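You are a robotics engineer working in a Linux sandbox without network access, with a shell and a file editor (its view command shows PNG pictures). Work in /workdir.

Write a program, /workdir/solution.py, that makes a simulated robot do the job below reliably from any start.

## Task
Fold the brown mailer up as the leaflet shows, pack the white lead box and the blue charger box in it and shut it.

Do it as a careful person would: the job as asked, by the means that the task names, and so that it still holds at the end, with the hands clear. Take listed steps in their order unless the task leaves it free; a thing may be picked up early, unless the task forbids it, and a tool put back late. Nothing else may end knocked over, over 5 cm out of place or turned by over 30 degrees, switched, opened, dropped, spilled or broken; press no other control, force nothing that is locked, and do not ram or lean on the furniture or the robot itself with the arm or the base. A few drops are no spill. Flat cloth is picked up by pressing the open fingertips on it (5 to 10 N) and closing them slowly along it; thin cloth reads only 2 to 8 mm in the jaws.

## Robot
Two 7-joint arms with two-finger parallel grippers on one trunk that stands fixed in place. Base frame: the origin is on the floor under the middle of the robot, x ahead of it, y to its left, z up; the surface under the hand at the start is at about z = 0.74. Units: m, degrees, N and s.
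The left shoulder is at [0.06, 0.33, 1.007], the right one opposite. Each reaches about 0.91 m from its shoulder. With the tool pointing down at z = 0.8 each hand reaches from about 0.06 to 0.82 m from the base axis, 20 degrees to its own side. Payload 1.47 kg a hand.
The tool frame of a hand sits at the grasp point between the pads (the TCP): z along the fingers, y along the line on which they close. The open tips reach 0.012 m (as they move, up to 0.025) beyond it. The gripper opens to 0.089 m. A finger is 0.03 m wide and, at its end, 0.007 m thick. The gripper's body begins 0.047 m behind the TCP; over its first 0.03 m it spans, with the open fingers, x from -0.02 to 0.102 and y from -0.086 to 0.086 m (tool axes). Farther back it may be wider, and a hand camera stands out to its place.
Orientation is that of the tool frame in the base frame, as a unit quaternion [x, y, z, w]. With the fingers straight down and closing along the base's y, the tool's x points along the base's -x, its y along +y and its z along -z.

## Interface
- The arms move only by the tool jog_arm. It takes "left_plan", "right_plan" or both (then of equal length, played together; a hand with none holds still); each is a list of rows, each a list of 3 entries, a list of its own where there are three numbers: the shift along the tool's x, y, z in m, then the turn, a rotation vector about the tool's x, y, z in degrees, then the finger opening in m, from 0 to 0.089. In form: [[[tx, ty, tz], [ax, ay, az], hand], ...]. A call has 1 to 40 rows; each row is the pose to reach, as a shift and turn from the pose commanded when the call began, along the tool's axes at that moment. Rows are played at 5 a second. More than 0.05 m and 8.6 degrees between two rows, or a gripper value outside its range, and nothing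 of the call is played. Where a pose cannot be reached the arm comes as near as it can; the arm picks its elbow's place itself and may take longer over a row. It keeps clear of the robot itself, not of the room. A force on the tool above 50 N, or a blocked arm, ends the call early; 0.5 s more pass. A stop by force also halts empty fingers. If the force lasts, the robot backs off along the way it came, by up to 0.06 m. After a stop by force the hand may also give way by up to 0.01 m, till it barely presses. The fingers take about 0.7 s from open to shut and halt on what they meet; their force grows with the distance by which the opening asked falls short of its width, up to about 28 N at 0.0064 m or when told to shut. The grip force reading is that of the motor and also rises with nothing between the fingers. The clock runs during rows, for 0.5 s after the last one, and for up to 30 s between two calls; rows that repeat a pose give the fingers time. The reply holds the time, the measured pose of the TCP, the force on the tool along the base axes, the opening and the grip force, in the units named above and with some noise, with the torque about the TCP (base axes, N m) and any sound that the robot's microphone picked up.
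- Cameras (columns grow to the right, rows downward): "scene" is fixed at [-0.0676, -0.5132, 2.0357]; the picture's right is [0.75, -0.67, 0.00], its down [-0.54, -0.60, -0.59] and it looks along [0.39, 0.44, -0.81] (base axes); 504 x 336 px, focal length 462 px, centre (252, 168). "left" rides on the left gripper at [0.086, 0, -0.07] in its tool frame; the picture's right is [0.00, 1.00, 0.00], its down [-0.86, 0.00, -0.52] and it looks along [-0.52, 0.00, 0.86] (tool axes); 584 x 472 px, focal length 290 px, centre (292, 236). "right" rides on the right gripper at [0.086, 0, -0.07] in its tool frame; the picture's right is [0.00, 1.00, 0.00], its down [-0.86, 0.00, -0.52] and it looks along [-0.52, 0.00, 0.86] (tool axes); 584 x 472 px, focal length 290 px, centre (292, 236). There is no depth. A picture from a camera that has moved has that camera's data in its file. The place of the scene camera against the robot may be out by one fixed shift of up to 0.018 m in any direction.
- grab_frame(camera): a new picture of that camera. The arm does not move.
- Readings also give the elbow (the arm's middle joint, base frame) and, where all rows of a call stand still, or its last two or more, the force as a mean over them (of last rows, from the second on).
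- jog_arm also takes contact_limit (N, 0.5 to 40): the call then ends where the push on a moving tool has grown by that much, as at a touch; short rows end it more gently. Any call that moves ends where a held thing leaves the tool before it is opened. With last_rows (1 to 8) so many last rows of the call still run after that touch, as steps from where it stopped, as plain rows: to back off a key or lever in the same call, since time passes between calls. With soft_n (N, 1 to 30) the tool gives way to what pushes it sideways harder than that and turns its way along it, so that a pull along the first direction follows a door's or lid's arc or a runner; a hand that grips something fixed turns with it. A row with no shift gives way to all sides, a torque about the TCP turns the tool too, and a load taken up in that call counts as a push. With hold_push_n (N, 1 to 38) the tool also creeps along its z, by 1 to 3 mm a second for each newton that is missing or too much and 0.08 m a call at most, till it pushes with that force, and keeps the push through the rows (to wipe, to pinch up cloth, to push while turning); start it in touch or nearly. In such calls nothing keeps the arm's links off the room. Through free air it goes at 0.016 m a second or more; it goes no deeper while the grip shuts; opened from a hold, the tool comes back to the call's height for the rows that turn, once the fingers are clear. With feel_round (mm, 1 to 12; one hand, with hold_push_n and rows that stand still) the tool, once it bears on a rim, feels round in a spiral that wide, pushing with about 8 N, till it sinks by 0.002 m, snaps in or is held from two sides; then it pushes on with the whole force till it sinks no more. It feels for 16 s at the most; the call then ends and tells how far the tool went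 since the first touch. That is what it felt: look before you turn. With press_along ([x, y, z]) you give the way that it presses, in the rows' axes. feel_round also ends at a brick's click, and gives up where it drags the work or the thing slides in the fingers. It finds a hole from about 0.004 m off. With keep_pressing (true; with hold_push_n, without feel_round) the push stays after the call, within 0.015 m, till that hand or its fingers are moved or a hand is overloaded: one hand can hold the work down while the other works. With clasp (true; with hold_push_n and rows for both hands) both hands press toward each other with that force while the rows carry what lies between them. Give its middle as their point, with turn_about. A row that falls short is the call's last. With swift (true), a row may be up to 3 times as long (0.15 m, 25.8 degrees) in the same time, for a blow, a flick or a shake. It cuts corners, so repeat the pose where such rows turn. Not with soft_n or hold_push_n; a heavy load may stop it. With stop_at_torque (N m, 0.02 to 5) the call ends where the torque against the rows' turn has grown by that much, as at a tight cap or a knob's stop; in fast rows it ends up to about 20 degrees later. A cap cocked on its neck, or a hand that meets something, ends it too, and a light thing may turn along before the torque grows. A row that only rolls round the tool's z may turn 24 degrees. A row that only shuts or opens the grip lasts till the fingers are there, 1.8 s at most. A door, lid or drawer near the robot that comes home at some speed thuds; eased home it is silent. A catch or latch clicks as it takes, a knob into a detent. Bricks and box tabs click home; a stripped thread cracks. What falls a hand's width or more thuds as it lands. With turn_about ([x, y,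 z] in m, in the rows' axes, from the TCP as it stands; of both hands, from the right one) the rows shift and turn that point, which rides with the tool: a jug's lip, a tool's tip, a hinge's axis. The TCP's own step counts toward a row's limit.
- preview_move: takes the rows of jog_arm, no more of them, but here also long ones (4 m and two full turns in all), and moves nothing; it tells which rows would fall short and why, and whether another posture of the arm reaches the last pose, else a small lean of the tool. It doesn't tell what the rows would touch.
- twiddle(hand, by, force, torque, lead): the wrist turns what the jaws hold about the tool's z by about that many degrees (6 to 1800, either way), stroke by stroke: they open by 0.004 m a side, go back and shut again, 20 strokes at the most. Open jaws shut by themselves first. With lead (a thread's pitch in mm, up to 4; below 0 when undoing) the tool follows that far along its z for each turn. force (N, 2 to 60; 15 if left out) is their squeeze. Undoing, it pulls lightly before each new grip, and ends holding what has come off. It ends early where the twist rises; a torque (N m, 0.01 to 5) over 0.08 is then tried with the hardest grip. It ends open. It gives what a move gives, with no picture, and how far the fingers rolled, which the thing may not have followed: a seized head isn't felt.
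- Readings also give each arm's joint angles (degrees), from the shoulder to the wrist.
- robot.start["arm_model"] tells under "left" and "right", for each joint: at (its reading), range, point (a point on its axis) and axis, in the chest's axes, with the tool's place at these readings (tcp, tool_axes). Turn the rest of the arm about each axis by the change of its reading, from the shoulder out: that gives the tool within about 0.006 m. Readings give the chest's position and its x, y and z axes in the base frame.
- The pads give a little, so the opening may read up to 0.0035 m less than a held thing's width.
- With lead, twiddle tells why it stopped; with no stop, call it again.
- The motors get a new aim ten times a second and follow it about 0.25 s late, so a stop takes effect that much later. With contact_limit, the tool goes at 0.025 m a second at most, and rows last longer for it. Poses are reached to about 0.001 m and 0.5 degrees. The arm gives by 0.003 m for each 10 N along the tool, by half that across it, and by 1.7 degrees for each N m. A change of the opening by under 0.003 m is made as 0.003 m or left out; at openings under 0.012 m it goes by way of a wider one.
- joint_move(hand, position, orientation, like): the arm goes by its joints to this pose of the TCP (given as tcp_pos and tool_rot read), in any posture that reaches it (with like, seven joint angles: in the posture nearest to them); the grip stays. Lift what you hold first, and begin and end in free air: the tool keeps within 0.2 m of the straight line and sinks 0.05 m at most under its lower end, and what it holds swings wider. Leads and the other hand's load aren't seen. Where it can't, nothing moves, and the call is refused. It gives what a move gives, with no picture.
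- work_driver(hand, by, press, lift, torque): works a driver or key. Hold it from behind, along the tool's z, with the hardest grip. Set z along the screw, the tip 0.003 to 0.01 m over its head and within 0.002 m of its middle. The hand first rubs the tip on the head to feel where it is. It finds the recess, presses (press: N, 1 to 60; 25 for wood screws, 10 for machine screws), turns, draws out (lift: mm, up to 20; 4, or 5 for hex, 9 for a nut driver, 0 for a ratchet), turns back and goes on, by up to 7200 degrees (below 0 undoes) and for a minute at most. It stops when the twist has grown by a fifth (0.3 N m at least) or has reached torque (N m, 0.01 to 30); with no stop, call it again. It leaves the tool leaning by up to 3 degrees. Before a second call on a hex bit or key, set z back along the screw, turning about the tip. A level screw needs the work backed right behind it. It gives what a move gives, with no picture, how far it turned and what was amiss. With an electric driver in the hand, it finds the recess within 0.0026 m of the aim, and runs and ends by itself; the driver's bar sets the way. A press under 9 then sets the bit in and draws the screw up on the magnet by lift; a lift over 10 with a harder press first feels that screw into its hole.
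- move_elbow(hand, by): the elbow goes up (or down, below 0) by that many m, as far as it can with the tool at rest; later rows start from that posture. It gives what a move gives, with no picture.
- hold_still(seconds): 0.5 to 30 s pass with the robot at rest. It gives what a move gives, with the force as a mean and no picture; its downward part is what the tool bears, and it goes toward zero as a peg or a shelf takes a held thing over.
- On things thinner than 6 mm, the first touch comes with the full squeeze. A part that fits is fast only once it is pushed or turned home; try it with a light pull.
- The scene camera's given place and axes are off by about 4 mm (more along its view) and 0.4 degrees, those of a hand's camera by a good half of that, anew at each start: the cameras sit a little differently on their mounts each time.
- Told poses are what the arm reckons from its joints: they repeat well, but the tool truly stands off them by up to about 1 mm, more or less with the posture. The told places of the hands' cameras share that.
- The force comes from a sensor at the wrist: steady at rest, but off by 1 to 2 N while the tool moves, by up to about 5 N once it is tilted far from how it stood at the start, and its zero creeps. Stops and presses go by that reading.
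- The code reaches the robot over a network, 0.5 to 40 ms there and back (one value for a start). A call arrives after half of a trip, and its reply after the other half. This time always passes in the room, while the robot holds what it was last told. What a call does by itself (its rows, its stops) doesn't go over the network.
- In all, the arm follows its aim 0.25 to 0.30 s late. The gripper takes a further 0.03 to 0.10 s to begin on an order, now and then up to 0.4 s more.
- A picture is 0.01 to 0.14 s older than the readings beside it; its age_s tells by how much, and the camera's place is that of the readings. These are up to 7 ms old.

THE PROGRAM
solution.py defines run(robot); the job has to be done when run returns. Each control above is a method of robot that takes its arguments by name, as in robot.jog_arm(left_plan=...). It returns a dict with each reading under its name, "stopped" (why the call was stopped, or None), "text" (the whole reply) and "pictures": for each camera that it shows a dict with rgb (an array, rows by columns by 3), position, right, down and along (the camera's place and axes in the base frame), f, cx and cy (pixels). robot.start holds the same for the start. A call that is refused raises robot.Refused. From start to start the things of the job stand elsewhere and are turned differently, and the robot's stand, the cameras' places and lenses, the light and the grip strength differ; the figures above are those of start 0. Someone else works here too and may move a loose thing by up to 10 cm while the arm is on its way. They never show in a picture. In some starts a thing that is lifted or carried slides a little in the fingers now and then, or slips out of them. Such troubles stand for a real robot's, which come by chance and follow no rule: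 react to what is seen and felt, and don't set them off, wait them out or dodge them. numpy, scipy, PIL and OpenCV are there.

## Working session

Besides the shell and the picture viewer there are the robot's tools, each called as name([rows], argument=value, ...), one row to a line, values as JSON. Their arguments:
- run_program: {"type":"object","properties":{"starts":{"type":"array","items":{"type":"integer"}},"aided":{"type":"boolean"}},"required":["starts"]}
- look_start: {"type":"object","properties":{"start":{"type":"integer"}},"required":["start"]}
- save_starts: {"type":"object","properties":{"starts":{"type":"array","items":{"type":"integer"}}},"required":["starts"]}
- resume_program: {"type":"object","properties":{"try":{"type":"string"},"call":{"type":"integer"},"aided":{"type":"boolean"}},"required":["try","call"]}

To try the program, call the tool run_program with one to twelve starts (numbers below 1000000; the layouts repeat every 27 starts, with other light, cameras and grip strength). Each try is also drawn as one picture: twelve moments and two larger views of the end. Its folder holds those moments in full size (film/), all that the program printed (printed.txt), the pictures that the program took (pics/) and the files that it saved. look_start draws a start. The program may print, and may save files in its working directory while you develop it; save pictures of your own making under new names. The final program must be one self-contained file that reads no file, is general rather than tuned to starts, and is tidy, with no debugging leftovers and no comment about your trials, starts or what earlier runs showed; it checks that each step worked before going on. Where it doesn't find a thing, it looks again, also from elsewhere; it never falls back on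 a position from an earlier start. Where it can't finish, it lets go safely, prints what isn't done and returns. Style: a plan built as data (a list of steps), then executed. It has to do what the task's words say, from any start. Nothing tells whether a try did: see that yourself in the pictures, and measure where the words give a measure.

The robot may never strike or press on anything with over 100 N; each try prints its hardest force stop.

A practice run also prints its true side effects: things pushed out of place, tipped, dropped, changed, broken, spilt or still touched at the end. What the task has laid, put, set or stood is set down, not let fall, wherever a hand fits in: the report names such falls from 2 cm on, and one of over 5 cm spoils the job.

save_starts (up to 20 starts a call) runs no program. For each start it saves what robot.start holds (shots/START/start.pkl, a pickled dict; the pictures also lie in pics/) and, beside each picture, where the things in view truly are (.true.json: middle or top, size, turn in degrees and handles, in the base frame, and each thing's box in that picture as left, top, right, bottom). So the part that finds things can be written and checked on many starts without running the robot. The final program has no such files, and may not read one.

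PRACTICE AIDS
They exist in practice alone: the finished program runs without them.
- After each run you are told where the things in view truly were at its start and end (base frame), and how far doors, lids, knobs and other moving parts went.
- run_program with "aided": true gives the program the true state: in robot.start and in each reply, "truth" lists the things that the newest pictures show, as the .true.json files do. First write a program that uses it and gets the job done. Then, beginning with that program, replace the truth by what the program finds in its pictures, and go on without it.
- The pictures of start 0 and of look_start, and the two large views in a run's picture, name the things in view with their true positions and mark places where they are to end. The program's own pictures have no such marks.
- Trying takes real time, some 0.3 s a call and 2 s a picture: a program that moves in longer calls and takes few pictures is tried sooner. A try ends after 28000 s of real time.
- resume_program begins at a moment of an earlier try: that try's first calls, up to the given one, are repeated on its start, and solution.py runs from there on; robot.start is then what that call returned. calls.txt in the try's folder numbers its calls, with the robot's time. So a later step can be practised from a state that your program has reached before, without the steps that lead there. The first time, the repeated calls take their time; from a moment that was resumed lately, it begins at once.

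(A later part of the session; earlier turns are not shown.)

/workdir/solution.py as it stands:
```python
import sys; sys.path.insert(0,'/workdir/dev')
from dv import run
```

View /tmp/m.png

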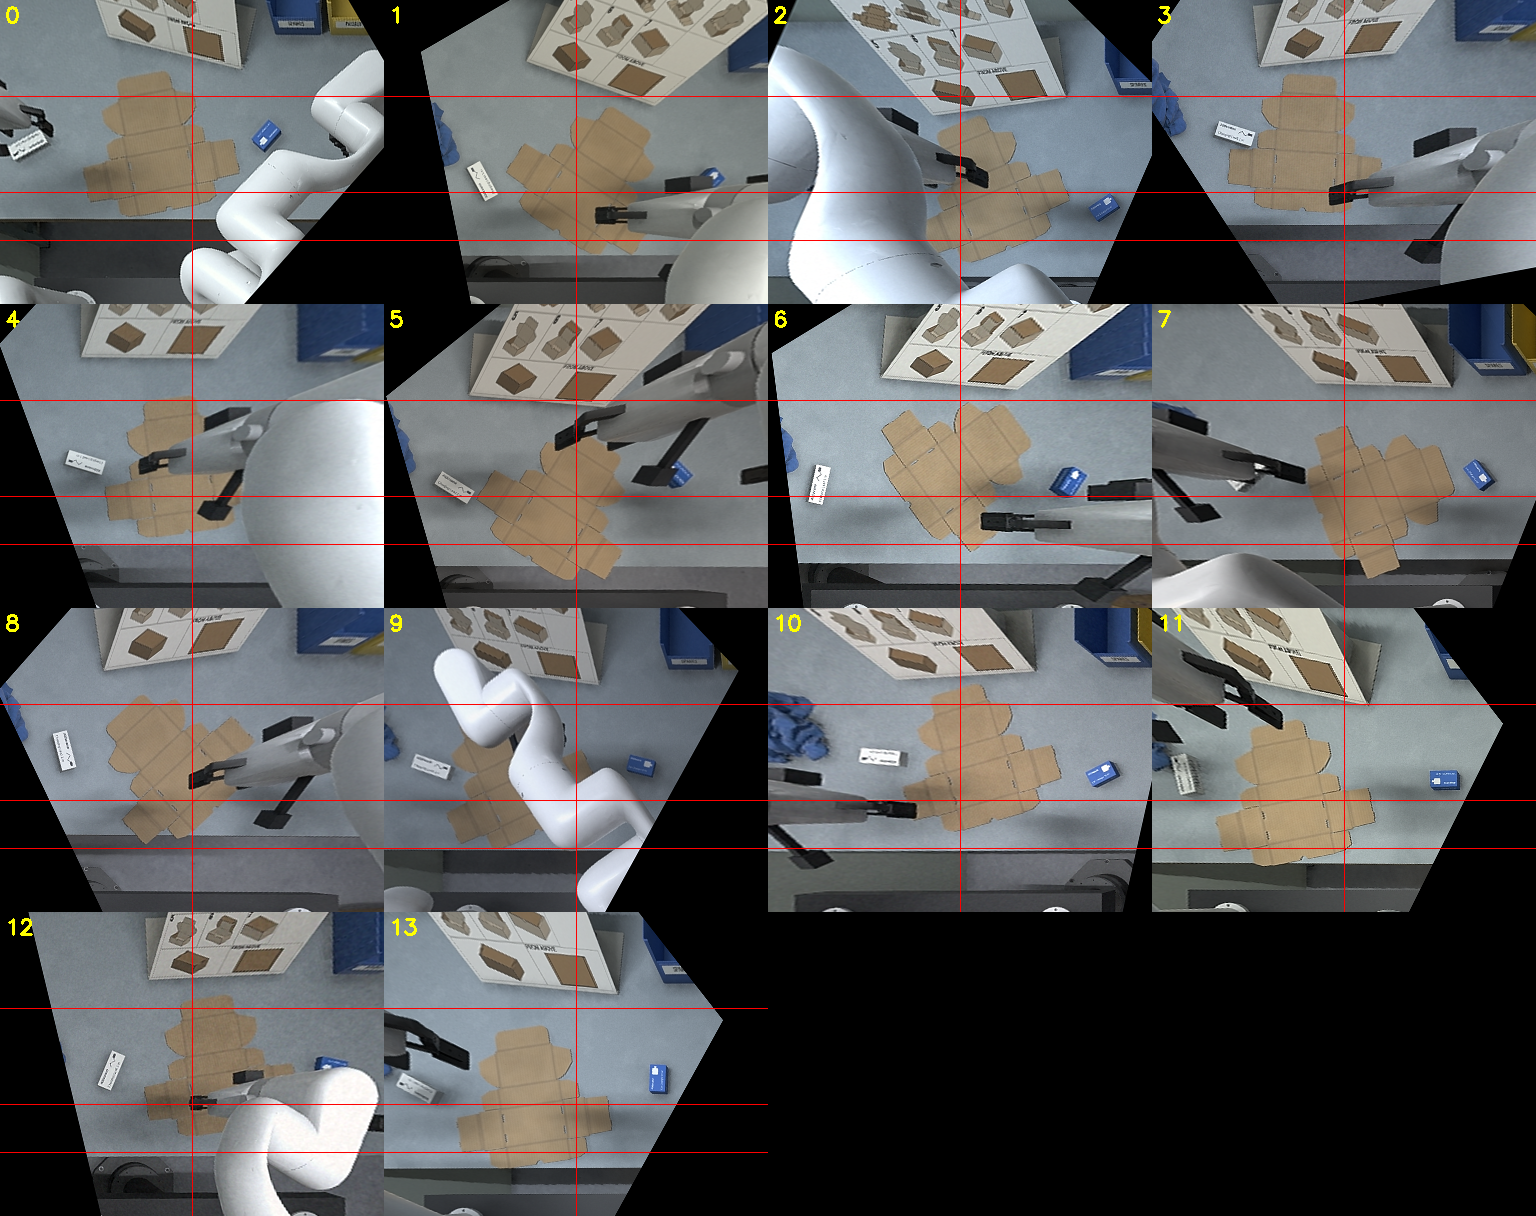

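```bash
cd /workdir && wc -l src/*.py dev/*.py && cat src/a_model.py && cat build.py
```

```text
   216 src/a_model.py
   125 src/b_paths.py
   238 src/c_vision.py
   167 src/d_arms.py
   503 src/e_job.py
    98 dev/base.py
    14 dev/cfg.py
   104 dev/dv.py
    19 dev/e1.py
    20 dev/e2.py
     7 dev/ed.py
    25 dev/ev.py
     4 dev/ex.py
   103 dev/geo.py
    28 dev/kin.py
   129 dev/lib.py
    15 dev/looks.py
    12 dev/mont.py
    12 dev/ortho.py
    26 dev/p1.py
    18 dev/p2.py
    17 dev/p3.py
    87 dev/paths.py
  1251 dev/sol.py
   111 dev/steps.py
     8 dev/t1.py
    17 dev/t2.py
    11 dev/t3.py
    10 dev/t4.py
    24 dev/vt.py
  3419 total
"""Fold the brown mailer, pack the two boxes in it and shut it.

One hand holds the card while the other bends a crease past its angle, so that it
springs back to about square. After each step the hand cameras fit a model of the
card to its outline; that gives its place and shows whether the step worked.

Lengths are in mm, angles in degrees. The mailer's frame has its origin on the bench
under the middle of the base panel, u to the right, v toward the lid and z up.
A hand pose is [u, v, z, lean_u, lean_v, cam, opening]: the middle of the fingertips,
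the lean of the hand from upright, the bearing of its camera and the finger opening.
Poses are written for the right hand; the left hand plays them mirrored.
"""
import re
from collections import namedtuple
from functools import partial

import cv2
import numpy as np
from scipy.ndimage import map_coordinates
from scipy.spatial.transform import Rotation

HANDS = ('left', 'right')
SIDE = {'left': -1, 'right': 1}
OTHER = {'left': 'right', 'right': 'left'}
BENCH_Z = 740.0
UP = np.array([0.0, 0.0, 1.0])
ramp = np.interp


class Trouble(Exception):
    """A step did not go as it should."""


class Lost(Trouble):
    """A thing is not to be seen where it should be."""


# ------------------------------------------------------------------ geometry

def sin(degrees):
    return np.sin(np.radians(degrees))


def cos(degrees):
    return np.cos(np.radians(degrees))


def bearing(x, y):
    return np.degrees(np.arctan2(y, x))


def heading(degrees):
    return np.array([cos(degrees), sin(degrees), 0.0])


def wrap(degrees, period=360):
    return (degrees + period / 2) % period - period / 2


def unit(vector):
    return np.asarray(vector, float) / np.linalg.norm(vector)


def turn(axis, degrees):
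    return cv2.Rodrigues(unit(axis) * np.radians(degrees))[0]


def axes_from(z, x):
    """Right-handed axes with this z, and an x as near to the given one as may be."""
    z = unit(z)
    x = unit(x - z * (x @ z))
    return np.column_stack([x, np.cross(z, x), z])


def grid(*ranges):
    return np.stack(np.meshgrid(*ranges, indexing='ij'), -1).reshape(-1, len(ranges)).astype(float)


def rectangle(u0, u1, v0, v1):
    return [(u0, v0), (u1, v0), (u1, v1), (u0, v1)]


def distance_to(outline, points):
    """Distance of each 2D point from a convex polygon; 0 inside it."""
    corners = np.array(outline, float)
    sides = np.roll(corners, -1, 0) - corners
    offsets = points[:, None, :2] - corners
    along = np.clip((offsets * sides).sum(-1) / (sides * sides).sum(-1), 0, 1)
    distance = np.linalg.norm(offsets - along[..., None] * sides, axis=-1).min(1)
    cross = sides[:, 0] * offsets[..., 1] - sides[:, 1] * offsets[..., 0]
    return np.where((cross >= 0).all(1) | (cross <= 0).all(1), 0, distance)


# ------------------------------------------------------------------ the card

Panel = namedtuple('Panel', 'parent pivot axis outline')
HALF_CARD = 1.5
LID_END = 238.5


def cut_blank():
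    """The panels of the flat blank, each hinged to one listed before it."""
    panels = {
        'base': Panel(None, None, None, rectangle(-98, 98, -59, 59)),
        'front': Panel('base', (0, -59), (-1, 0), rectangle(-95.3, 95.3, -123.3, -59)),
        'back': Panel('base', (0, 59), (1, 0), rectangle(-95.3, 95.3, 59, 123.3)),
        'lid': Panel('back', (0, 123.3), (1, 0), rectangle(-88, 88, 123.3, LID_END)),
        'tuck': Panel('lid', (0, LID_END), (1, 0), [
            (-82, LID_END), (82, LID_END), (82, 276), (76, 290), (62, 296), (-62, 296), (-76, 290), (-82, 276)]),
    }
    ear = [(95.3, 62.5), (145.5, 62.5), (149.3, 66), (149.3, 105.5), (125, 120), (95.3, 120)]
    wing = [(87.5, 126), (100, 129), (118.5, 142), (133, 159.5), (142.5, 175), (142.5, 211), (87.5, 230.5)]
    for side, sign in SIDE.items():
        for name, parent, outline in (
                ('front ear', 'front', [(u, -v) for u, v in ear]),
                ('back ear', 'back', ear),
                ('outer', 'base', rectangle(98, 163.5, -61, 61)),
                ('top', f'outer {side}', rectangle(163.5, 170.5, -57, 57)),
                ('inner', f'top {side}', [(170.5, -57), (232, -54), (232, 54), (170.5, 57)]),
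                ('wing', 'lid', wing)):
            outline = [(sign * u, v) for u, v in outline]
            panels[f'{name} {side}'] = Panel(parent, (outline[0][0], 0), (0, -sign), outline)
    return panels


PANELS = cut_blank()
CREASES = [name for name in PANELS if name != 'base']


def placements(angles):
    """Rotation and shift of each panel in the mailer's frame at these crease angles."""
    placed = {'base': (np.eye(3), HALF_CARD * UP)}
    for name in CREASES:
        parent, pivot, axis, _ = PANELS[name]
        rotation, shift = placed[parent]
        fold, pivot = turn([*axis, 0], angles.get(name, 0)), np.array([*pivot, 0.0])
        placed[name] = rotation @ fold, shift + rotation @ (pivot - fold @ pivot)
    return placed


def on_card(angles, panel, u, v, w=0):
    """Where a point of the flat blank, w above the card's middle, comes to lie."""
    rotation, shift = placements(angles)[panel]
    return rotation @ [u, v, w] + shift


# ------------------------------------------------------------------ hand poses

def tip_length(opening):
    """How far the fingertips reach beyond the TCP."""
    return np.sqrt(55 ** 2 - (opening / 2 - 9) ** 2) - 30


def finger_points(opening):
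    """Points of both fingers in tool axes, from the middle of the tips."""
    across, pad = np.linspace(-15, 15, 11), opening / 2
    finger = np.vstack([grid(across, [pad, pad + 6], np.linspace(-12, 0, 5)),
                        grid(across, [pad, pad + 12.5], np.linspace(-42, -12, 9))])
    return np.vstack([finger, finger * [1, -1, 1]])


def tool_axes(pose):
    upright = axes_from(-UP, heading(pose[5]))
    return cv2.Rodrigues(np.radians([-pose[4], pose[3], 0.0]))[0] @ upright


def pose_at(point, lean_u=0, lean_v=0, cam=270, opening=0, pad=0):
    """The pose that puts the tips, or the place `pad` beside their middle along y, at a point."""
    pose = np.array([*point, lean_u, lean_v, cam, opening], float)
    pose[:3] -= tool_axes(pose)[:, 1] * pad
    return pose


def pose_from(point, axes, near_cam, opening):
    up = -axes[:, 2]
    lean = np.degrees(np.arccos(np.clip(up[2], -1, 1))) * heading(bearing(up[0], up[1]))
    x = cv2.Rodrigues(np.radians([lean[1], -lean[0], 0.0]))[0] @ axes[:, 0]
    return np.array([*point, *lean[:2], near_cam + wrap(bearing(x[0], x[1]) - near_cam), opening])


def moved(pose, u=0, v=0, z=0):
    return pose + [u, v, z, 0, 0, 0, 0]


def carried(pose, u, v, angle):
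    """The pose turned about the frame's z, then shifted."""
    rotation = turn(UP, angle)
    return np.r_[rotation @ pose[:3] + [u, v, 0], rotation[:2, :2] @ pose[3:5], pose[5] + angle, pose[6]]


def opened(pose, opening):
    return np.r_[pose[:6], opening]


def resting(pose, z=0):
    """The pose raised or lowered until the lowest corner of a finger is at z."""
    return moved(pose, z=z - pose[2] - (finger_points(pose[6]) @ tool_axes(pose)[2]).min())


def touching(angles, panel, pose, finger=0):
    """The pose moved square to a panel until the outer (1), inner (-1) or either finger meets its outside."""
    rotation, shift = placements(angles)[panel]
    axes, points = tool_axes(pose), finger_points(pose[6])
    points = points[points[:, 1] * axes[0, 1] * finger >= 0]
    local = (points @ axes.T + pose[:3] - shift) @ rotation
    over = distance_to(PANELS[panel].outline, local) < 1
    return moved(pose, *rotation[:, 2] * (-local[over, 2].max() - HALF_CARD)) if over.any() else pose


def trace(path, *corners, step=4):
    """Poses of a path whose arguments run through these corners, the first one left out."""
    corners = [np.atleast_1d(corner).astype(float) for corner in corners]
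    return [path(*arguments) for a, b in zip(corners, corners[1:])
            for arguments in np.linspace(a, b, int(np.ceil(abs(b - a).max() / step)) + 1)[1:]]


import glob,sys
out='\n\n\n'.join(open(f).read().strip('\n') for f in sorted(glob.glob('/workdir/src/*.py')))+'\n'
open('/workdir/dev/sol.py','w').write(out)
if 'final' in sys.argv: open('/workdir/solution.py','w').write(out)
else: open('/workdir/solution.py','w').write("import sys; sys.path.insert(0,'/workdir/dev')\nfrom dv import run\n")
```

```bash
cd /workdir && cat src/e_job.py
```

```text
# ------------------------------------------------------------------ the job

SET_TIME = 5
SQUEEZE = 3.5
OUTER_SURVEY = pose_at((280, 60, 300), cam=180)
INNER_SURVEYS = pose_at((100, 60, 300), 20, 0, 180), pose_at((200, 60, 300), cam=0)
SIDE_VIEW = pose_at((190, -50, 245), 16, -3, -20)
FRONT_VIEW = pose_at((70, -50, 250), 0, -22, 270)
INSIDE_VIEW = pose_at((0, -25, 170), cam=270)

# A hold presses on a surface at the height z, pinches a wall, or bears on the top edges of the ears.
Hold = namedtuple('Hold', 'kind pose newtons z sideways', defaults=(0, 0, (0, 0)))
BASE_BEHIND_FRONT = Hold('press', pose_at((0, 35, 0), 25, 10, 150), 30, sideways=(0, -3))
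BASE_BEFORE_BACK = Hold('press', pose_at((40, -5, 0), 20, 0, 180), 25)
SIDE_PANEL = Hold('press', pose_at((205, 0, 0), 10, 0, 0, 70), 20)
BASE = Hold('press', pose_at((40, 0, 0), 18, 0, 0), 25)
RIM = Hold('press', pose_at((104, 10, 66), 28, 0, 0), 20, z=60)
WALL = Hold('pinch', pose_at((94, -25, 45), 0, -18, 270, 34))
EARS = Hold('bear', draw_ears_path(-15), z=70)

# A box's grip is given about its own middle, with its length along u. The slot is the v where it is set down;
# `lowest` is how far the fingertips can go down there before the hand meets the walls.
Box = namedtuple('Box', 'name hand size colour grip width slot lowest')
WHITE_BOX = Box('white lead box', 'left', (115, 44, 19), lambda rgb: rgb[..., :2].min(-1),
                pose_at((0, 0, 9), 0, 0, 0, 70), 44, -18, 24)
BLUE_BOX = Box('blue charger box', 'right', (80, 48, 22), lambda rgb: rgb[..., 2] - rgb[..., 0],
               pose_at((0, -8, 9), 0, -18, 270, 89), 80, 28, 5)
FLOOR = 2 * HALF_CARD


class Job:
    def __init__(self, robot):
        self.robot, self.arms, self.eyes = robot, Arms(robot), Eyes()
        self.holds, self.site, self.packed, self.carried, self.stale = {}, None, [], None, False

    # ---- looking

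    def view(self, hand):
        arms, other = self.arms, OTHER[hand]
        arms.wait(0.5)
        picture = self.robot.grab_frame(camera=hand)['pictures'][hand]
        return View(picture, self.eyes.mounts[hand], arms.gap(hand), (*arms.reading(other), arms.gap(other)))

    def survey(self):
        """Look over the whole bench with both hands; the first time, also choose where to fold."""
        arms, eyes, views = self.arms, self.eyes, []
        arms.set_frame(420, 0, -90)
        hands = sorted(HANDS, key=lambda hand: -SIDE[hand] * arms.tcp[hand][1])
        for poses in [OUTER_SURVEY], INNER_SURVEYS:
            for hand in hands:
                for pose in poses:
                    arms.jump(hand, pose)
                    views.append(self.view(hand))
        if not eyes.find(views) or (self.site is None and not eyes.calibrate(views)):
            raise Trouble('the mailer is not to be seen')
        if self.site is None:
            nearest = self.outline(eyes.place)[:, 0].min()
            self.site = np.array([np.clip(400, nearest + 70, eyes.place[0] - 20), 0, -90])
        arms.set_frame(*eyes.place)
        for box in (WHITE_BOX, BLUE_BOX):
            if box not in self.packed and not eyes.find_box(box, views):
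                raise Trouble(f'the {box.name} is not to be seen')

    def look(self, hand, expected=()):
        """Measure where the mailer is and how it is bent; `expected` are the creases just worked."""
        arms, views = self.arms, []
        pose = FRONT_VIEW if arms.pose(hand)[5] > 170 and self.eyes.locked else SIDE_VIEW
        for shift in (0, 0, 0), (40, -30, 70):
            arms.travel(hand, moved(pose, *shift))
            views.append(self.view(hand))
            if self.eyes.follow(views, dict(expected)) or (len(views) > 1 and self.eyes.find(views)):
                return arms.set_frame(*self.eyes.place)
        raise Lost('the mailer is not where it was')

    def look_inside(self, box):
        """The u, v and angle of a box on the mailer's floor."""
        arms, eyes = self.arms, self.eyes
        for shift in (0, 0, 0), (30, 10, 40):
            arms.travel('right', moved(INSIDE_VIEW, *shift))
            views = [self.view('right')]
            if eyes.follow(views, {}):
                arms.set_frame(*eyes.place)
            if eyes.find_box(box, views, FLOOR, eyes.place[:2], 50):
                x, y, yaw = eyes.boxes[box.name] - eyes.place
                return *(arms.frame.T @ [x, y, 0])[:2], wrap(yaw, 180)
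        raise Lost(f'the {box.name} is not in the mailer')

    def outline(self, place):
        """Points along the panels of the flat blank when it lies at this place."""
        points = np.vstack([np.linspace(panel.outline, np.roll(panel.outline, 1, 0), 8).reshape(-1, 2)
                            for panel in PANELS.values()])
        return points @ turn(UP, place[2])[:2, :2].T + place[:2]

    # ---- holding

    def let_go(self, hand):
        arms, hold = self.arms, self.holds.pop(hand, None)
        if hold:
            if hold.kind == 'pinch':
                arms.grip(hand, hold.pose[6])
            arms.rise(hand, max(30, 110 - arms.pose(hand)[2]))
        if np.linalg.norm((arms.pose(hand) - STATION)[[0, 1, 2, 6]]) > 15:
            arms.to_station(hand)

    def take(self, hand, hold):
        arms = self.arms
        arms.travel(hand, hold.pose, 130 if hold.z else 110)
        self.holds[hand] = hold
        if hold.kind == 'press':
            arms.touch_down(hand, hold.pose, hold.z)
            arms.press(hand, hold.newtons, hold.sideways)
        elif hold.kind == 'bear':
            arms.move(hand, hold.pose, *trace(draw_ears_path, -15, 0, step=5), *trace(draw_ears_path, 0, 11, step=1.5))
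        elif arms.move(hand, hold.pose, step=5, contact_limit=6):
            raise Trouble('the fingers landed on the wall instead of beside it')
        else:
            arms.grip(hand, 0)

    def hold(self, hand, hold):
        """Hold the mailer with this hand, then find its place with the other."""
        if self.holds.get(hand) is hold:
            return
        if hand in self.holds:
            self.let_go(hand)
        self.let_go(OTHER[hand])
        self.take(hand, hold)
        before = self.eyes.place
        self.look(OTHER[hand])
        if np.linalg.norm((self.eyes.place - before) * [1, 1, 2]) > 15:
            raise Trouble('the mailer has been moved')

    # ---- the boxes

    def box_pose(self, box, place):
        """The grip for a box lying at this place, with the camera turned the way the wrist allows."""
        hand, arms = box.hand, self.arms
        u, v, _ = arms.own_axes(hand).T @ (np.r_[place[:2], BENCH_Z] - arms.origin)
        angle = SIDE[hand] * (place[2] - bearing(*arms.frame[:2, 0]))
        middle = np.clip(box.grip[5], 30, 165) - box.grip[5]
        return carried(box.grip, u, v, middle + wrap(angle - middle, 180))

    def look_down(self, box, pose):
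        """Find a box under the hand, if need be from higher up."""
        arms, hand = self.arms, box.hand
        for height in (0, 130):
            arms.move(hand, moved(pose, z=height))
            if self.eyes.find_box(box, [self.view(hand)], 0, self.eyes.boxes[box.name][:2], 40 + height):
                return self.eyes.boxes[box.name]
        raise Lost(f'the {box.name} is not where it was')

    def pick(self, box):
        arms, hand, place = self.arms, box.hand, self.eyes.boxes[box.name]
        arms.travel(hand, self.box_pose(box, place), 90)
        for height in (80, 35, 35, 35):
            aimed, pose = place, moved(self.box_pose(box, place), z=height)
            arms.travel(hand, pose, pose[2])
            place = self.look_down(box, pose)
            if height < 80 and np.linalg.norm((place - aimed)[:2]) < 8:
                break
        pose = self.box_pose(box, place)
        arms.move(hand, moved(pose, z=24))
        if arms.move(hand, pose, step=4, contact_limit=4):
            raise Trouble(f'the fingers landed on the {box.name}')
        arms.grip(hand, box.width - SQUEEZE)
        arms.loaded, self.carried = True, box
        arms.move(hand, moved(arms.pose(hand), z=15), step=8)
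        if not self.gripped(box):
            raise Trouble(f'the {box.name} is not in the fingers')

    def gripped(self, box):
        return self.arms.reply[f'{box.hand}_finger_force'] > 4 and abs(self.arms.gap(box.hand) - box.width + 0.5) < 2.2

    def put_down(self, box, lowest, opening):
        """Lower a box until it stands, and leave it."""
        arms, hand = self.arms, box.hand
        arms.move(hand, np.r_[arms.pose(hand)[:2], lowest, arms.pose(hand)[3:]], step=2, contact_limit=2)
        if arms.pose(hand)[2] > max(lowest + 5, 22):
            raise Trouble(f'the {box.name} caught on something')
        arms.loaded, self.carried = False, None
        arms.grip(hand, opening)
        arms.move(hand, moved(arms.pose(hand), z=30), step=10)
        arms.rise(hand, 70)

    def put_on_bench(self, box, place):
        arms, pose = self.arms, opened(self.box_pose(box, place), box.width - SQUEEZE)
        arms.move(box.hand, moved(pose, z=arms.pose(box.hand)[2] - pose[2]), moved(pose, z=15), step=25)
        self.put_down(box, 2, box.grip[6])
        self.eyes.boxes[box.name] = place
        self.look_down(box, arms.pose(box.hand))
        self.let_go(box.hand)

    def in_the_way(self, box, place):
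        """Whether a box at this place would be met by the sliding blank or by the folding hands."""
        length, width, _ = box.size
        swept = np.vstack([self.outline(at) for at in np.linspace(self.eyes.place, self.site, 12)]
                          + [grid(range(-70, 140, 10), range(-290, 291, 10)) + self.site[:2]])
        local = (swept - place[:2]) @ turn(UP, place[2])[:2, :2]
        return distance_to(rectangle(-length / 2, length / 2, -width / 2, width / 2), local).min() < 20

    def move_aside(self, box):
        arms, hand = self.arms, box.hand
        if not self.in_the_way(box, self.eyes.boxes[box.name]):
            return
        spots = [np.array([self.site[0] + 50, -SIDE[hand] * y, 0]) for y in range(345, 560, 15)]
        spot = next((spot for spot in spots if not self.in_the_way(box, spot)), spots[-1])
        arms.set_frame(*self.site)
        self.pick(box)
        self.put_on_bench(box, spot)
        if self.in_the_way(box, self.eyes.boxes[box.name]):
            raise Trouble(f'the {box.name} is still in the way')

    def pack(self, box):
        """Carry a box in over a side wall and set it down in its slot."""
        arms, hand = self.arms, box.hand
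        for other in sorted(HANDS, key=lambda other: other in self.holds):
            self.let_go(other)
        self.look(hand)
        self.pick(box)
        slot = opened(moved(box.grip, v=box.slot, z=FLOOR), box.width - SQUEEZE)
        above, now = moved(slot, z=84), arms.pose(hand)
        beside = np.r_[240, slot[1] - 12, now[2], slot[3:]]
        arms.move(hand, np.r_[now[:3], slot[3:5], min(slot[5], 250), slot[6]], beside,
                  moved(above, 190, -12), moved(above, v=-12), above, step=25)
        if arms.move(hand, moved(slot, z=24), step=5, contact_limit=5) and arms.pose(hand)[2] > slot[2] + 35:
            raise Trouble(f'the {box.name} caught on a wall')
        self.put_down(box, box.lowest, box.width + 5)
        if hand == 'left':
            self.let_go(hand)
        u, v, angle = self.look_inside(box)
        self.packed.append(box)

    def shove(self, box, goal):
        """Ease a packed box toward the front wall, to make room behind it."""
        arms, hand = self.arms, 'right'
        for _ in range(3):
            u, v, angle = self.look_inside(box)
            if v + box.size[0] / 3 * abs(sin(angle)) < goal + 5:
                return
            behind = resting(pose_at((u + 2 * np.clip(angle, -12, 12), 33, 0), 0, -24, 270), FLOOR + 4)
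            arms.move(hand, moved(behind, v=-12, z=90), moved(behind, z=40))
            if arms.move(hand, behind, step=4, contact_limit=4):
                raise Trouble(f'there is no room behind the {box.name}')
            arms.move(hand, moved(behind, v=goal + box.size[1] / 2 + 20 - behind[1]), step=2)
            arms.move(hand, moved(arms.pose(hand), v=4), moved(arms.pose(hand), v=4, z=90))
        raise Trouble(f'the {box.name} does not slide forward')

    # ---- sliding the blank

    def square_up(self):
        """Slide the blank under two fingertips until it lies square before the robot."""
        arms, tip = self.arms, pose_at((110, 0, 0), cam=0)
        for _ in range(8):
            place = self.eyes.place
            way = np.r_[self.site[:2] - place[:2], wrap(self.site[2] - place[2])]
            if np.linalg.norm(way[:2]) < 12 and abs(way[2]) < 3:
                return
            way *= min(1, 40 / max(abs(way[2]), 1))
            start = np.r_[place[:2], -90 - way[2] / 2]
            arms.set_frame(*start)
            for hand in HANDS:
                arms.travel(hand, tip, 60)
                arms.move(hand, moved(tip, z=12))
            arms.play({hand: [arms.target(hand, moved(tip, z=z)) for z in (9, 6, 4, 2, 1, 1)] for hand in HANDS})
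            rows = {hand: [] for hand in HANDS}
            for phase in np.linspace(0, 180, int(max(np.linalg.norm(way[:2]) / 8, abs(way[2]) / 3)) + 3)[1:]:
                arms.set_frame(*start + way * (1 - cos(phase)) / 2)
                for hand in HANDS:
                    rows[hand].append(arms.target(hand, tip))
            arms.play(rows, hold_push_n=7)
            arms.play({hand: [arms.target(hand, moved(tip, z=z)) for z in (10, 50)] for hand in HANDS})
            self.eyes.place = place + 0.9 * way
            arms.set_frame(*self.site)
            arms.to_station('left')
            self.look('right')
        raise Trouble('the blank does not slide into place')

    # ---- folding

    def rub_up(self, hand, path, edge, newtons, rubbed, goal, step, via=110):
        """Press a pad against the edge of a flat flap and raise it by friction, then by its underside."""
        arms, inward, start = self.arms, -heading(edge.outward), path(0, -8)
        arms.travel(hand, start, via)
        floor = max(arms.touch_down(hand, start), -2)
        pressed = resting(path(0, 2.5), floor - 1.2)
        arms.move(hand, resting(start, floor - 0.5))
        arms.move(hand, pressed, step=2)
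        arms.move(hand, *[pressed] * 8, **arms.pushing(hand, inward, newtons))
        off = (arms.pose(hand) - path(0))[:3]
        arms.move(hand, *[moved(pose, *off) for pose in trace(path, 0, rubbed, step=step)],
                  **arms.pushing(hand, inward, newtons))
        off = (arms.pose(hand) - path(rubbed))[:3]
        arms.move(hand, *trace(lambda angle: moved(path(angle), *off * ramp(angle - rubbed, [0, 30], [1, 0])),
                               rubbed, goal))

    def fold_front(self, hand):
        arms = self.arms
        self.rub_up(hand, front_path, FRONT_EDGE, 8, 39, 134, 3, via=60)
        arms.wait(SET_TIME)
        clear = opened(moved(front_path(78), v=-10), 50)
        arms.move(hand, *trace(front_path, 134, 78, step=15), clear, moved(clear, z=40))

    def lift_back(self, hand):
        arms = self.arms
        self.rub_up(hand, back_path, WING_EDGE, 8, 39, 86, 1)
        arms.wait(SET_TIME)
        arms.move(hand, *trace(lambda angle: back_path(angle, 0, 14, 66), 86, 26, step=6))
        arms.move(hand, moved(arms.pose(hand), u=70, v=15, z=20))

    def fold_back(self, hand):
        arms, path = self.arms, lambda angle, overlap=0: back_path(angle, overlap, 14, 66)
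        _, v, z = on_card(self.eyes.angles, f'wing {hand}', SIDE[hand] * 110, 224)
        start = max(15, bearing(v - 59, z) - 10)
        arms.travel(hand, moved(path(start, -8), u=70), 130)
        arms.move(hand, moved(path(start, -8), u=70), path(start, -8), *trace(path, start, 142))
        arms.wait(SET_TIME)
        arms.move(hand, *trace(lambda angle: back_path(angle, opening=66), 142, 66, step=6))
        arms.move(hand, moved(arms.pose(hand), u=90, z=30))

    def fold_ears(self, hand):
        arms = self.arms
        for wall in ('back', 'front'):
            if self.eyes.angles[f'{wall} ear {hand}'] < 75:
                path = partial(ear_path, wall)
                entry = moved(path(-15), u=40 * (wall == 'back'))
                arms.travel(hand, entry, 150 if wall == 'back' else 110)
                arms.move(hand, entry, path(-15), *trace(path, -15, 155, step=10))
                arms.wait(SET_TIME)
                arms.move(hand, *trace(path, 155, 70, step=12), moved(path(70), u=15))

    def raise_side(self, hand):
        arms = self.arms
        if on_card(self.eyes.angles, f'inner {hand}', SIDE[hand] * 235, 0)[2] < 16:
            self.rub_up(hand, side_path, SIDE_EDGE, 7, 27, 55, 2)
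            arms.wait(3)
            arms.move(hand, *trace(side_path, 55, 20, step=5), side_path(20, -8))
        else:
            arms.travel(hand, side_path(20, -8))
        arms.move(hand, side_path(20, -8, 16), *trace(lambda angle: side_path(angle, 0, 16), 15, 65, step=5),
                  *trace(raise_path, (0, 60), (45, 40), (92, 40), (92, 55), step=5))
        arms.wait(SET_TIME)
        clear = moved(raise_path(55, 30), u=20)
        arms.move(hand, *trace(raise_path, (92, 55), (55, 30), step=6), moved(clear, z=5), moved(clear, z=50))

    def roll_side(self, hand):
        """Roll the inner wall over the ears and press its tabs home."""
        arms = self.arms
        entry = moved(roll_path(50, 25), u=15)
        arms.travel(hand, moved(entry, u=10, z=60))
        arms.move(hand, entry, *trace(roll_path, (50, 25), (91, 45), (91, 75), step=6),
                  *trace(roll_path, (90, 75), (90, 180), step=3))
        arms.move(hand, moved(arms.pose(hand), z=-14), step=2, contact_limit=5)
        arms.clicks = 0
        for _ in range(3):
            arms.grip(hand, 0)
            arms.press(hand, 30)
            arms.wait(1)
            arms.move(hand, *[opened(arms.pose(hand), 13)] * 8, **arms.pushing(hand, -UP, 30))
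            if arms.clicks >= 2:
                break
        arms.grip(hand, 28)
        arms.rise(hand, 90)

    def fold_wing(self, hand):
        arms = self.arms
        arms.travel(hand, pose_at((200, 0, 140), cam=225))
        arms.move(hand, moved(wing_path(-18), u=60), wing_path(-18), *trace(wing_path, -18, 163, step=8))
        arms.wait(SET_TIME)
        arms.move(hand, *trace(wing_path, 163, 70, step=12), moved(wing_path(70), u=40), pose_at((200, 0, 190), cam=225))

    def fold_tuck(self, hand):
        arms, start = self.arms, max(0, self.eyes.angles['tuck'])
        outside = pose_at((260, 20, 200), cam=0, opening=44)
        arms.to_station(hand, 0)
        arms.move(hand, outside, moved(tuck_path(start, 44), u=60, z=20), tuck_path(start, 44))
        arms.grip(hand, 0)
        arms.move(hand, *trace(tuck_path, start, 95))
        arms.wait(SET_TIME)
        arms.move(hand, *trace(tuck_path, 95, 55, step=6))
        arms.grip(hand, 30)
        arms.move(hand, moved(tuck_path(55, 30), u=60, z=10), outside)

    def shut_lid(self, hand):
        """Bring the lid over with the tuck curled in, let the tuck go inside the front wall, and press."""
        arms, start, corner = self.arms, lid_path(-6, 32, 89), lid_and_tuck_path(68, 102)
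        arms.to_station(hand, start[5])
        arms.move(hand, moved(start, u=200, v=10, z=20), moved(start, v=10, z=20), start)
        arms.move(hand, *trace(lid_path, (-6, 32, 89), (0, 32, 89), (52, 12, 89), step=3),
                  *trace(lid_and_tuck_path, (52, 32), (52, 113), (60, 109), (68, 102), step=3),
                  *trace(lid_path, (68, corner[4], corner[6]), (68, -10, 70)),
                  *trace(lid_path, (68, -10, 70), (89, -10, 70), step=2))
        arms.move(hand, *[arms.pose(hand)] * 12, **arms.pushing(hand, -UP, 15))
        arms.wait(3)
        arms.rise(hand, 70)

    def free(self, hand):
        """Get a hand clear of the work from wherever it stopped."""
        arms = self.arms
        arms.take_reading(hand)
        arms.loaded, box = False, self.carried
        if box and box.hand == hand:
            self.carried = None
            if self.gripped(box):
                arms.rise(hand, max(0, 96 - arms.pose(hand)[2]))
                return self.put_on_bench(box, self.eyes.boxes[box.name])
            arms.grip(hand, min(89, box.width + 8))
        elif hand not in self.holds:
            arms.grip(hand, min(89, arms.gap(hand) + 14))
        if hand not in self.holds and np.linalg.norm(arms.pose(hand)[3:5]) < 55:
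            arms.rise(hand, max(0, 110 - arms.pose(hand)[2]))
        self.let_go(hand)

    def recover(self, trouble):
        """Free both hands, the one that holds the mailer last, and find everything again."""
        for hand in sorted(HANDS, key=lambda hand: hand in self.holds):
            for _ in range(2):
                try:
                    self.free(hand)
                    break
                except (Trouble, self.robot.Refused) as more:
                    print(f'The {hand} hand is not free yet: {more}')
        self.stale = isinstance(trouble, Lost)


# ------------------------------------------------------------------ the plan

# In a folding step one hand works while the other takes `hold`. `goal` gives the least, the usual and the
# greatest angle that each crease may end at; `locks` are the angles that can no longer change after the step.
Step = namedtuple('Step', 'name action arguments hold goal locks', defaults=((), None, {}, {}))


def ears_step(side):
    return Step(f'turn in the {side} ears', Job.fold_ears, (side,), BASE,
                {f'{wall} ear {side}': (65, 85, 115) for wall in ('back', 'front')})


def side_steps(side, raising_hold, rolling_hold, **locks):
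    outer, top, inner = (f'{name} {side}' for name in ('outer', 'top', 'inner'))
    return [
        Step(f'raise the {side} side', Job.raise_side, (side,), raising_hold,
             {outer: (32, 50, 100), top: (0, 22, 125), inner: (-10, 3, 100)}),
        Step(f'roll the {side} inner wall in', Job.roll_side, (side,), rolling_hold,
             {outer: (81, 90, 99), top: (55, 88, 125), inner: (55, 92, 125)},
             {outer: 90, top: 90, inner: 90, f'front ear {side}': 90, f'back ear {side}': 90, **locks})]


PLAN = [
    Step('find the mailer and the boxes', Job.survey),
    Step('make room on the right', Job.move_aside, (BLUE_BOX,)),
    Step('make room on the left', Job.move_aside, (WHITE_BOX,)),
    Step('lay the blank square', Job.square_up),
    Step('raise the front wall', Job.fold_front, ('right',), BASE_BEHIND_FRONT, {'front': (55, 76, 100)}),
    Step('lift the back wall', Job.lift_back, ('right',), BASE_BEFORE_BACK, {'back': (18, 36, 100)}),
    Step('raise the back wall', Job.fold_back, ('right',), SIDE_PANEL, {'back': (52, 72, 100)}),
    ears_step('right'),
    ears_step('left'),
    *side_steps('left', BASE, EARS),
    *side_steps('right', WALL, WALL, front=89, back=89.5),
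    Step('pack the white lead box', Job.pack, (WHITE_BOX,)),
    Step('make room behind it', Job.shove, (WHITE_BOX, -26)),
    Step('pack the blue charger box', Job.pack, (BLUE_BOX,)),
    Step('turn in the right wing', Job.fold_wing, ('right',), WALL, {'wing right': (85, 94, 120)}),
    Step('turn in the left wing', Job.fold_wing, ('left',), WALL, {'wing left': (85, 94, 120)}),
    Step('crease the tuck', Job.fold_tuck, ('left',), WALL, {'tuck': (35, 53, 100)}),
    Step('shut the lid', Job.shut_lid, ('left',), RIM, {'lid': (85, 90, 100), 'tuck': (70, 88, 125)}),
]
TRIES = 3


def attempt(job, step):
    """Do a step once; raises Trouble unless the cameras then show its goal."""
    if job.stale:
        job.survey()
        job.stale = False
    if step.hold:
        job.hold(OTHER[step.arguments[0]], step.hold)
    step.action(job, *step.arguments)
    if step.goal:
        job.look(step.arguments[0], {crease: usual for crease, (_, usual, _) in step.goal.items()})
    for crease, (least, _, most) in step.goal.items():
        if not least <= job.eyes.angles[crease] <= most:
            raise Trouble(f'the {crease} crease stands at {job.eyes.angles[crease]:.0f} degrees')
    job.eyes.locked.update(step.locks)


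def execute(job, plan):
    for index, step in enumerate(plan):
        for _ in range(TRIES):
            try:
                attempt(job, step)
                break
            except (Trouble, job.robot.Refused) as trouble:
                print(f'Could not {step.name}: {trouble}')
                job.recover(trouble)
        else:
            print('Not done:', '; '.join(left.name for left in plan[index:]))
            return
    for hand in HANDS:
        job.let_go(hand)
    print('The mailer is packed and shut.')


def run(robot):
    execute(Job(robot), PLAN)
```

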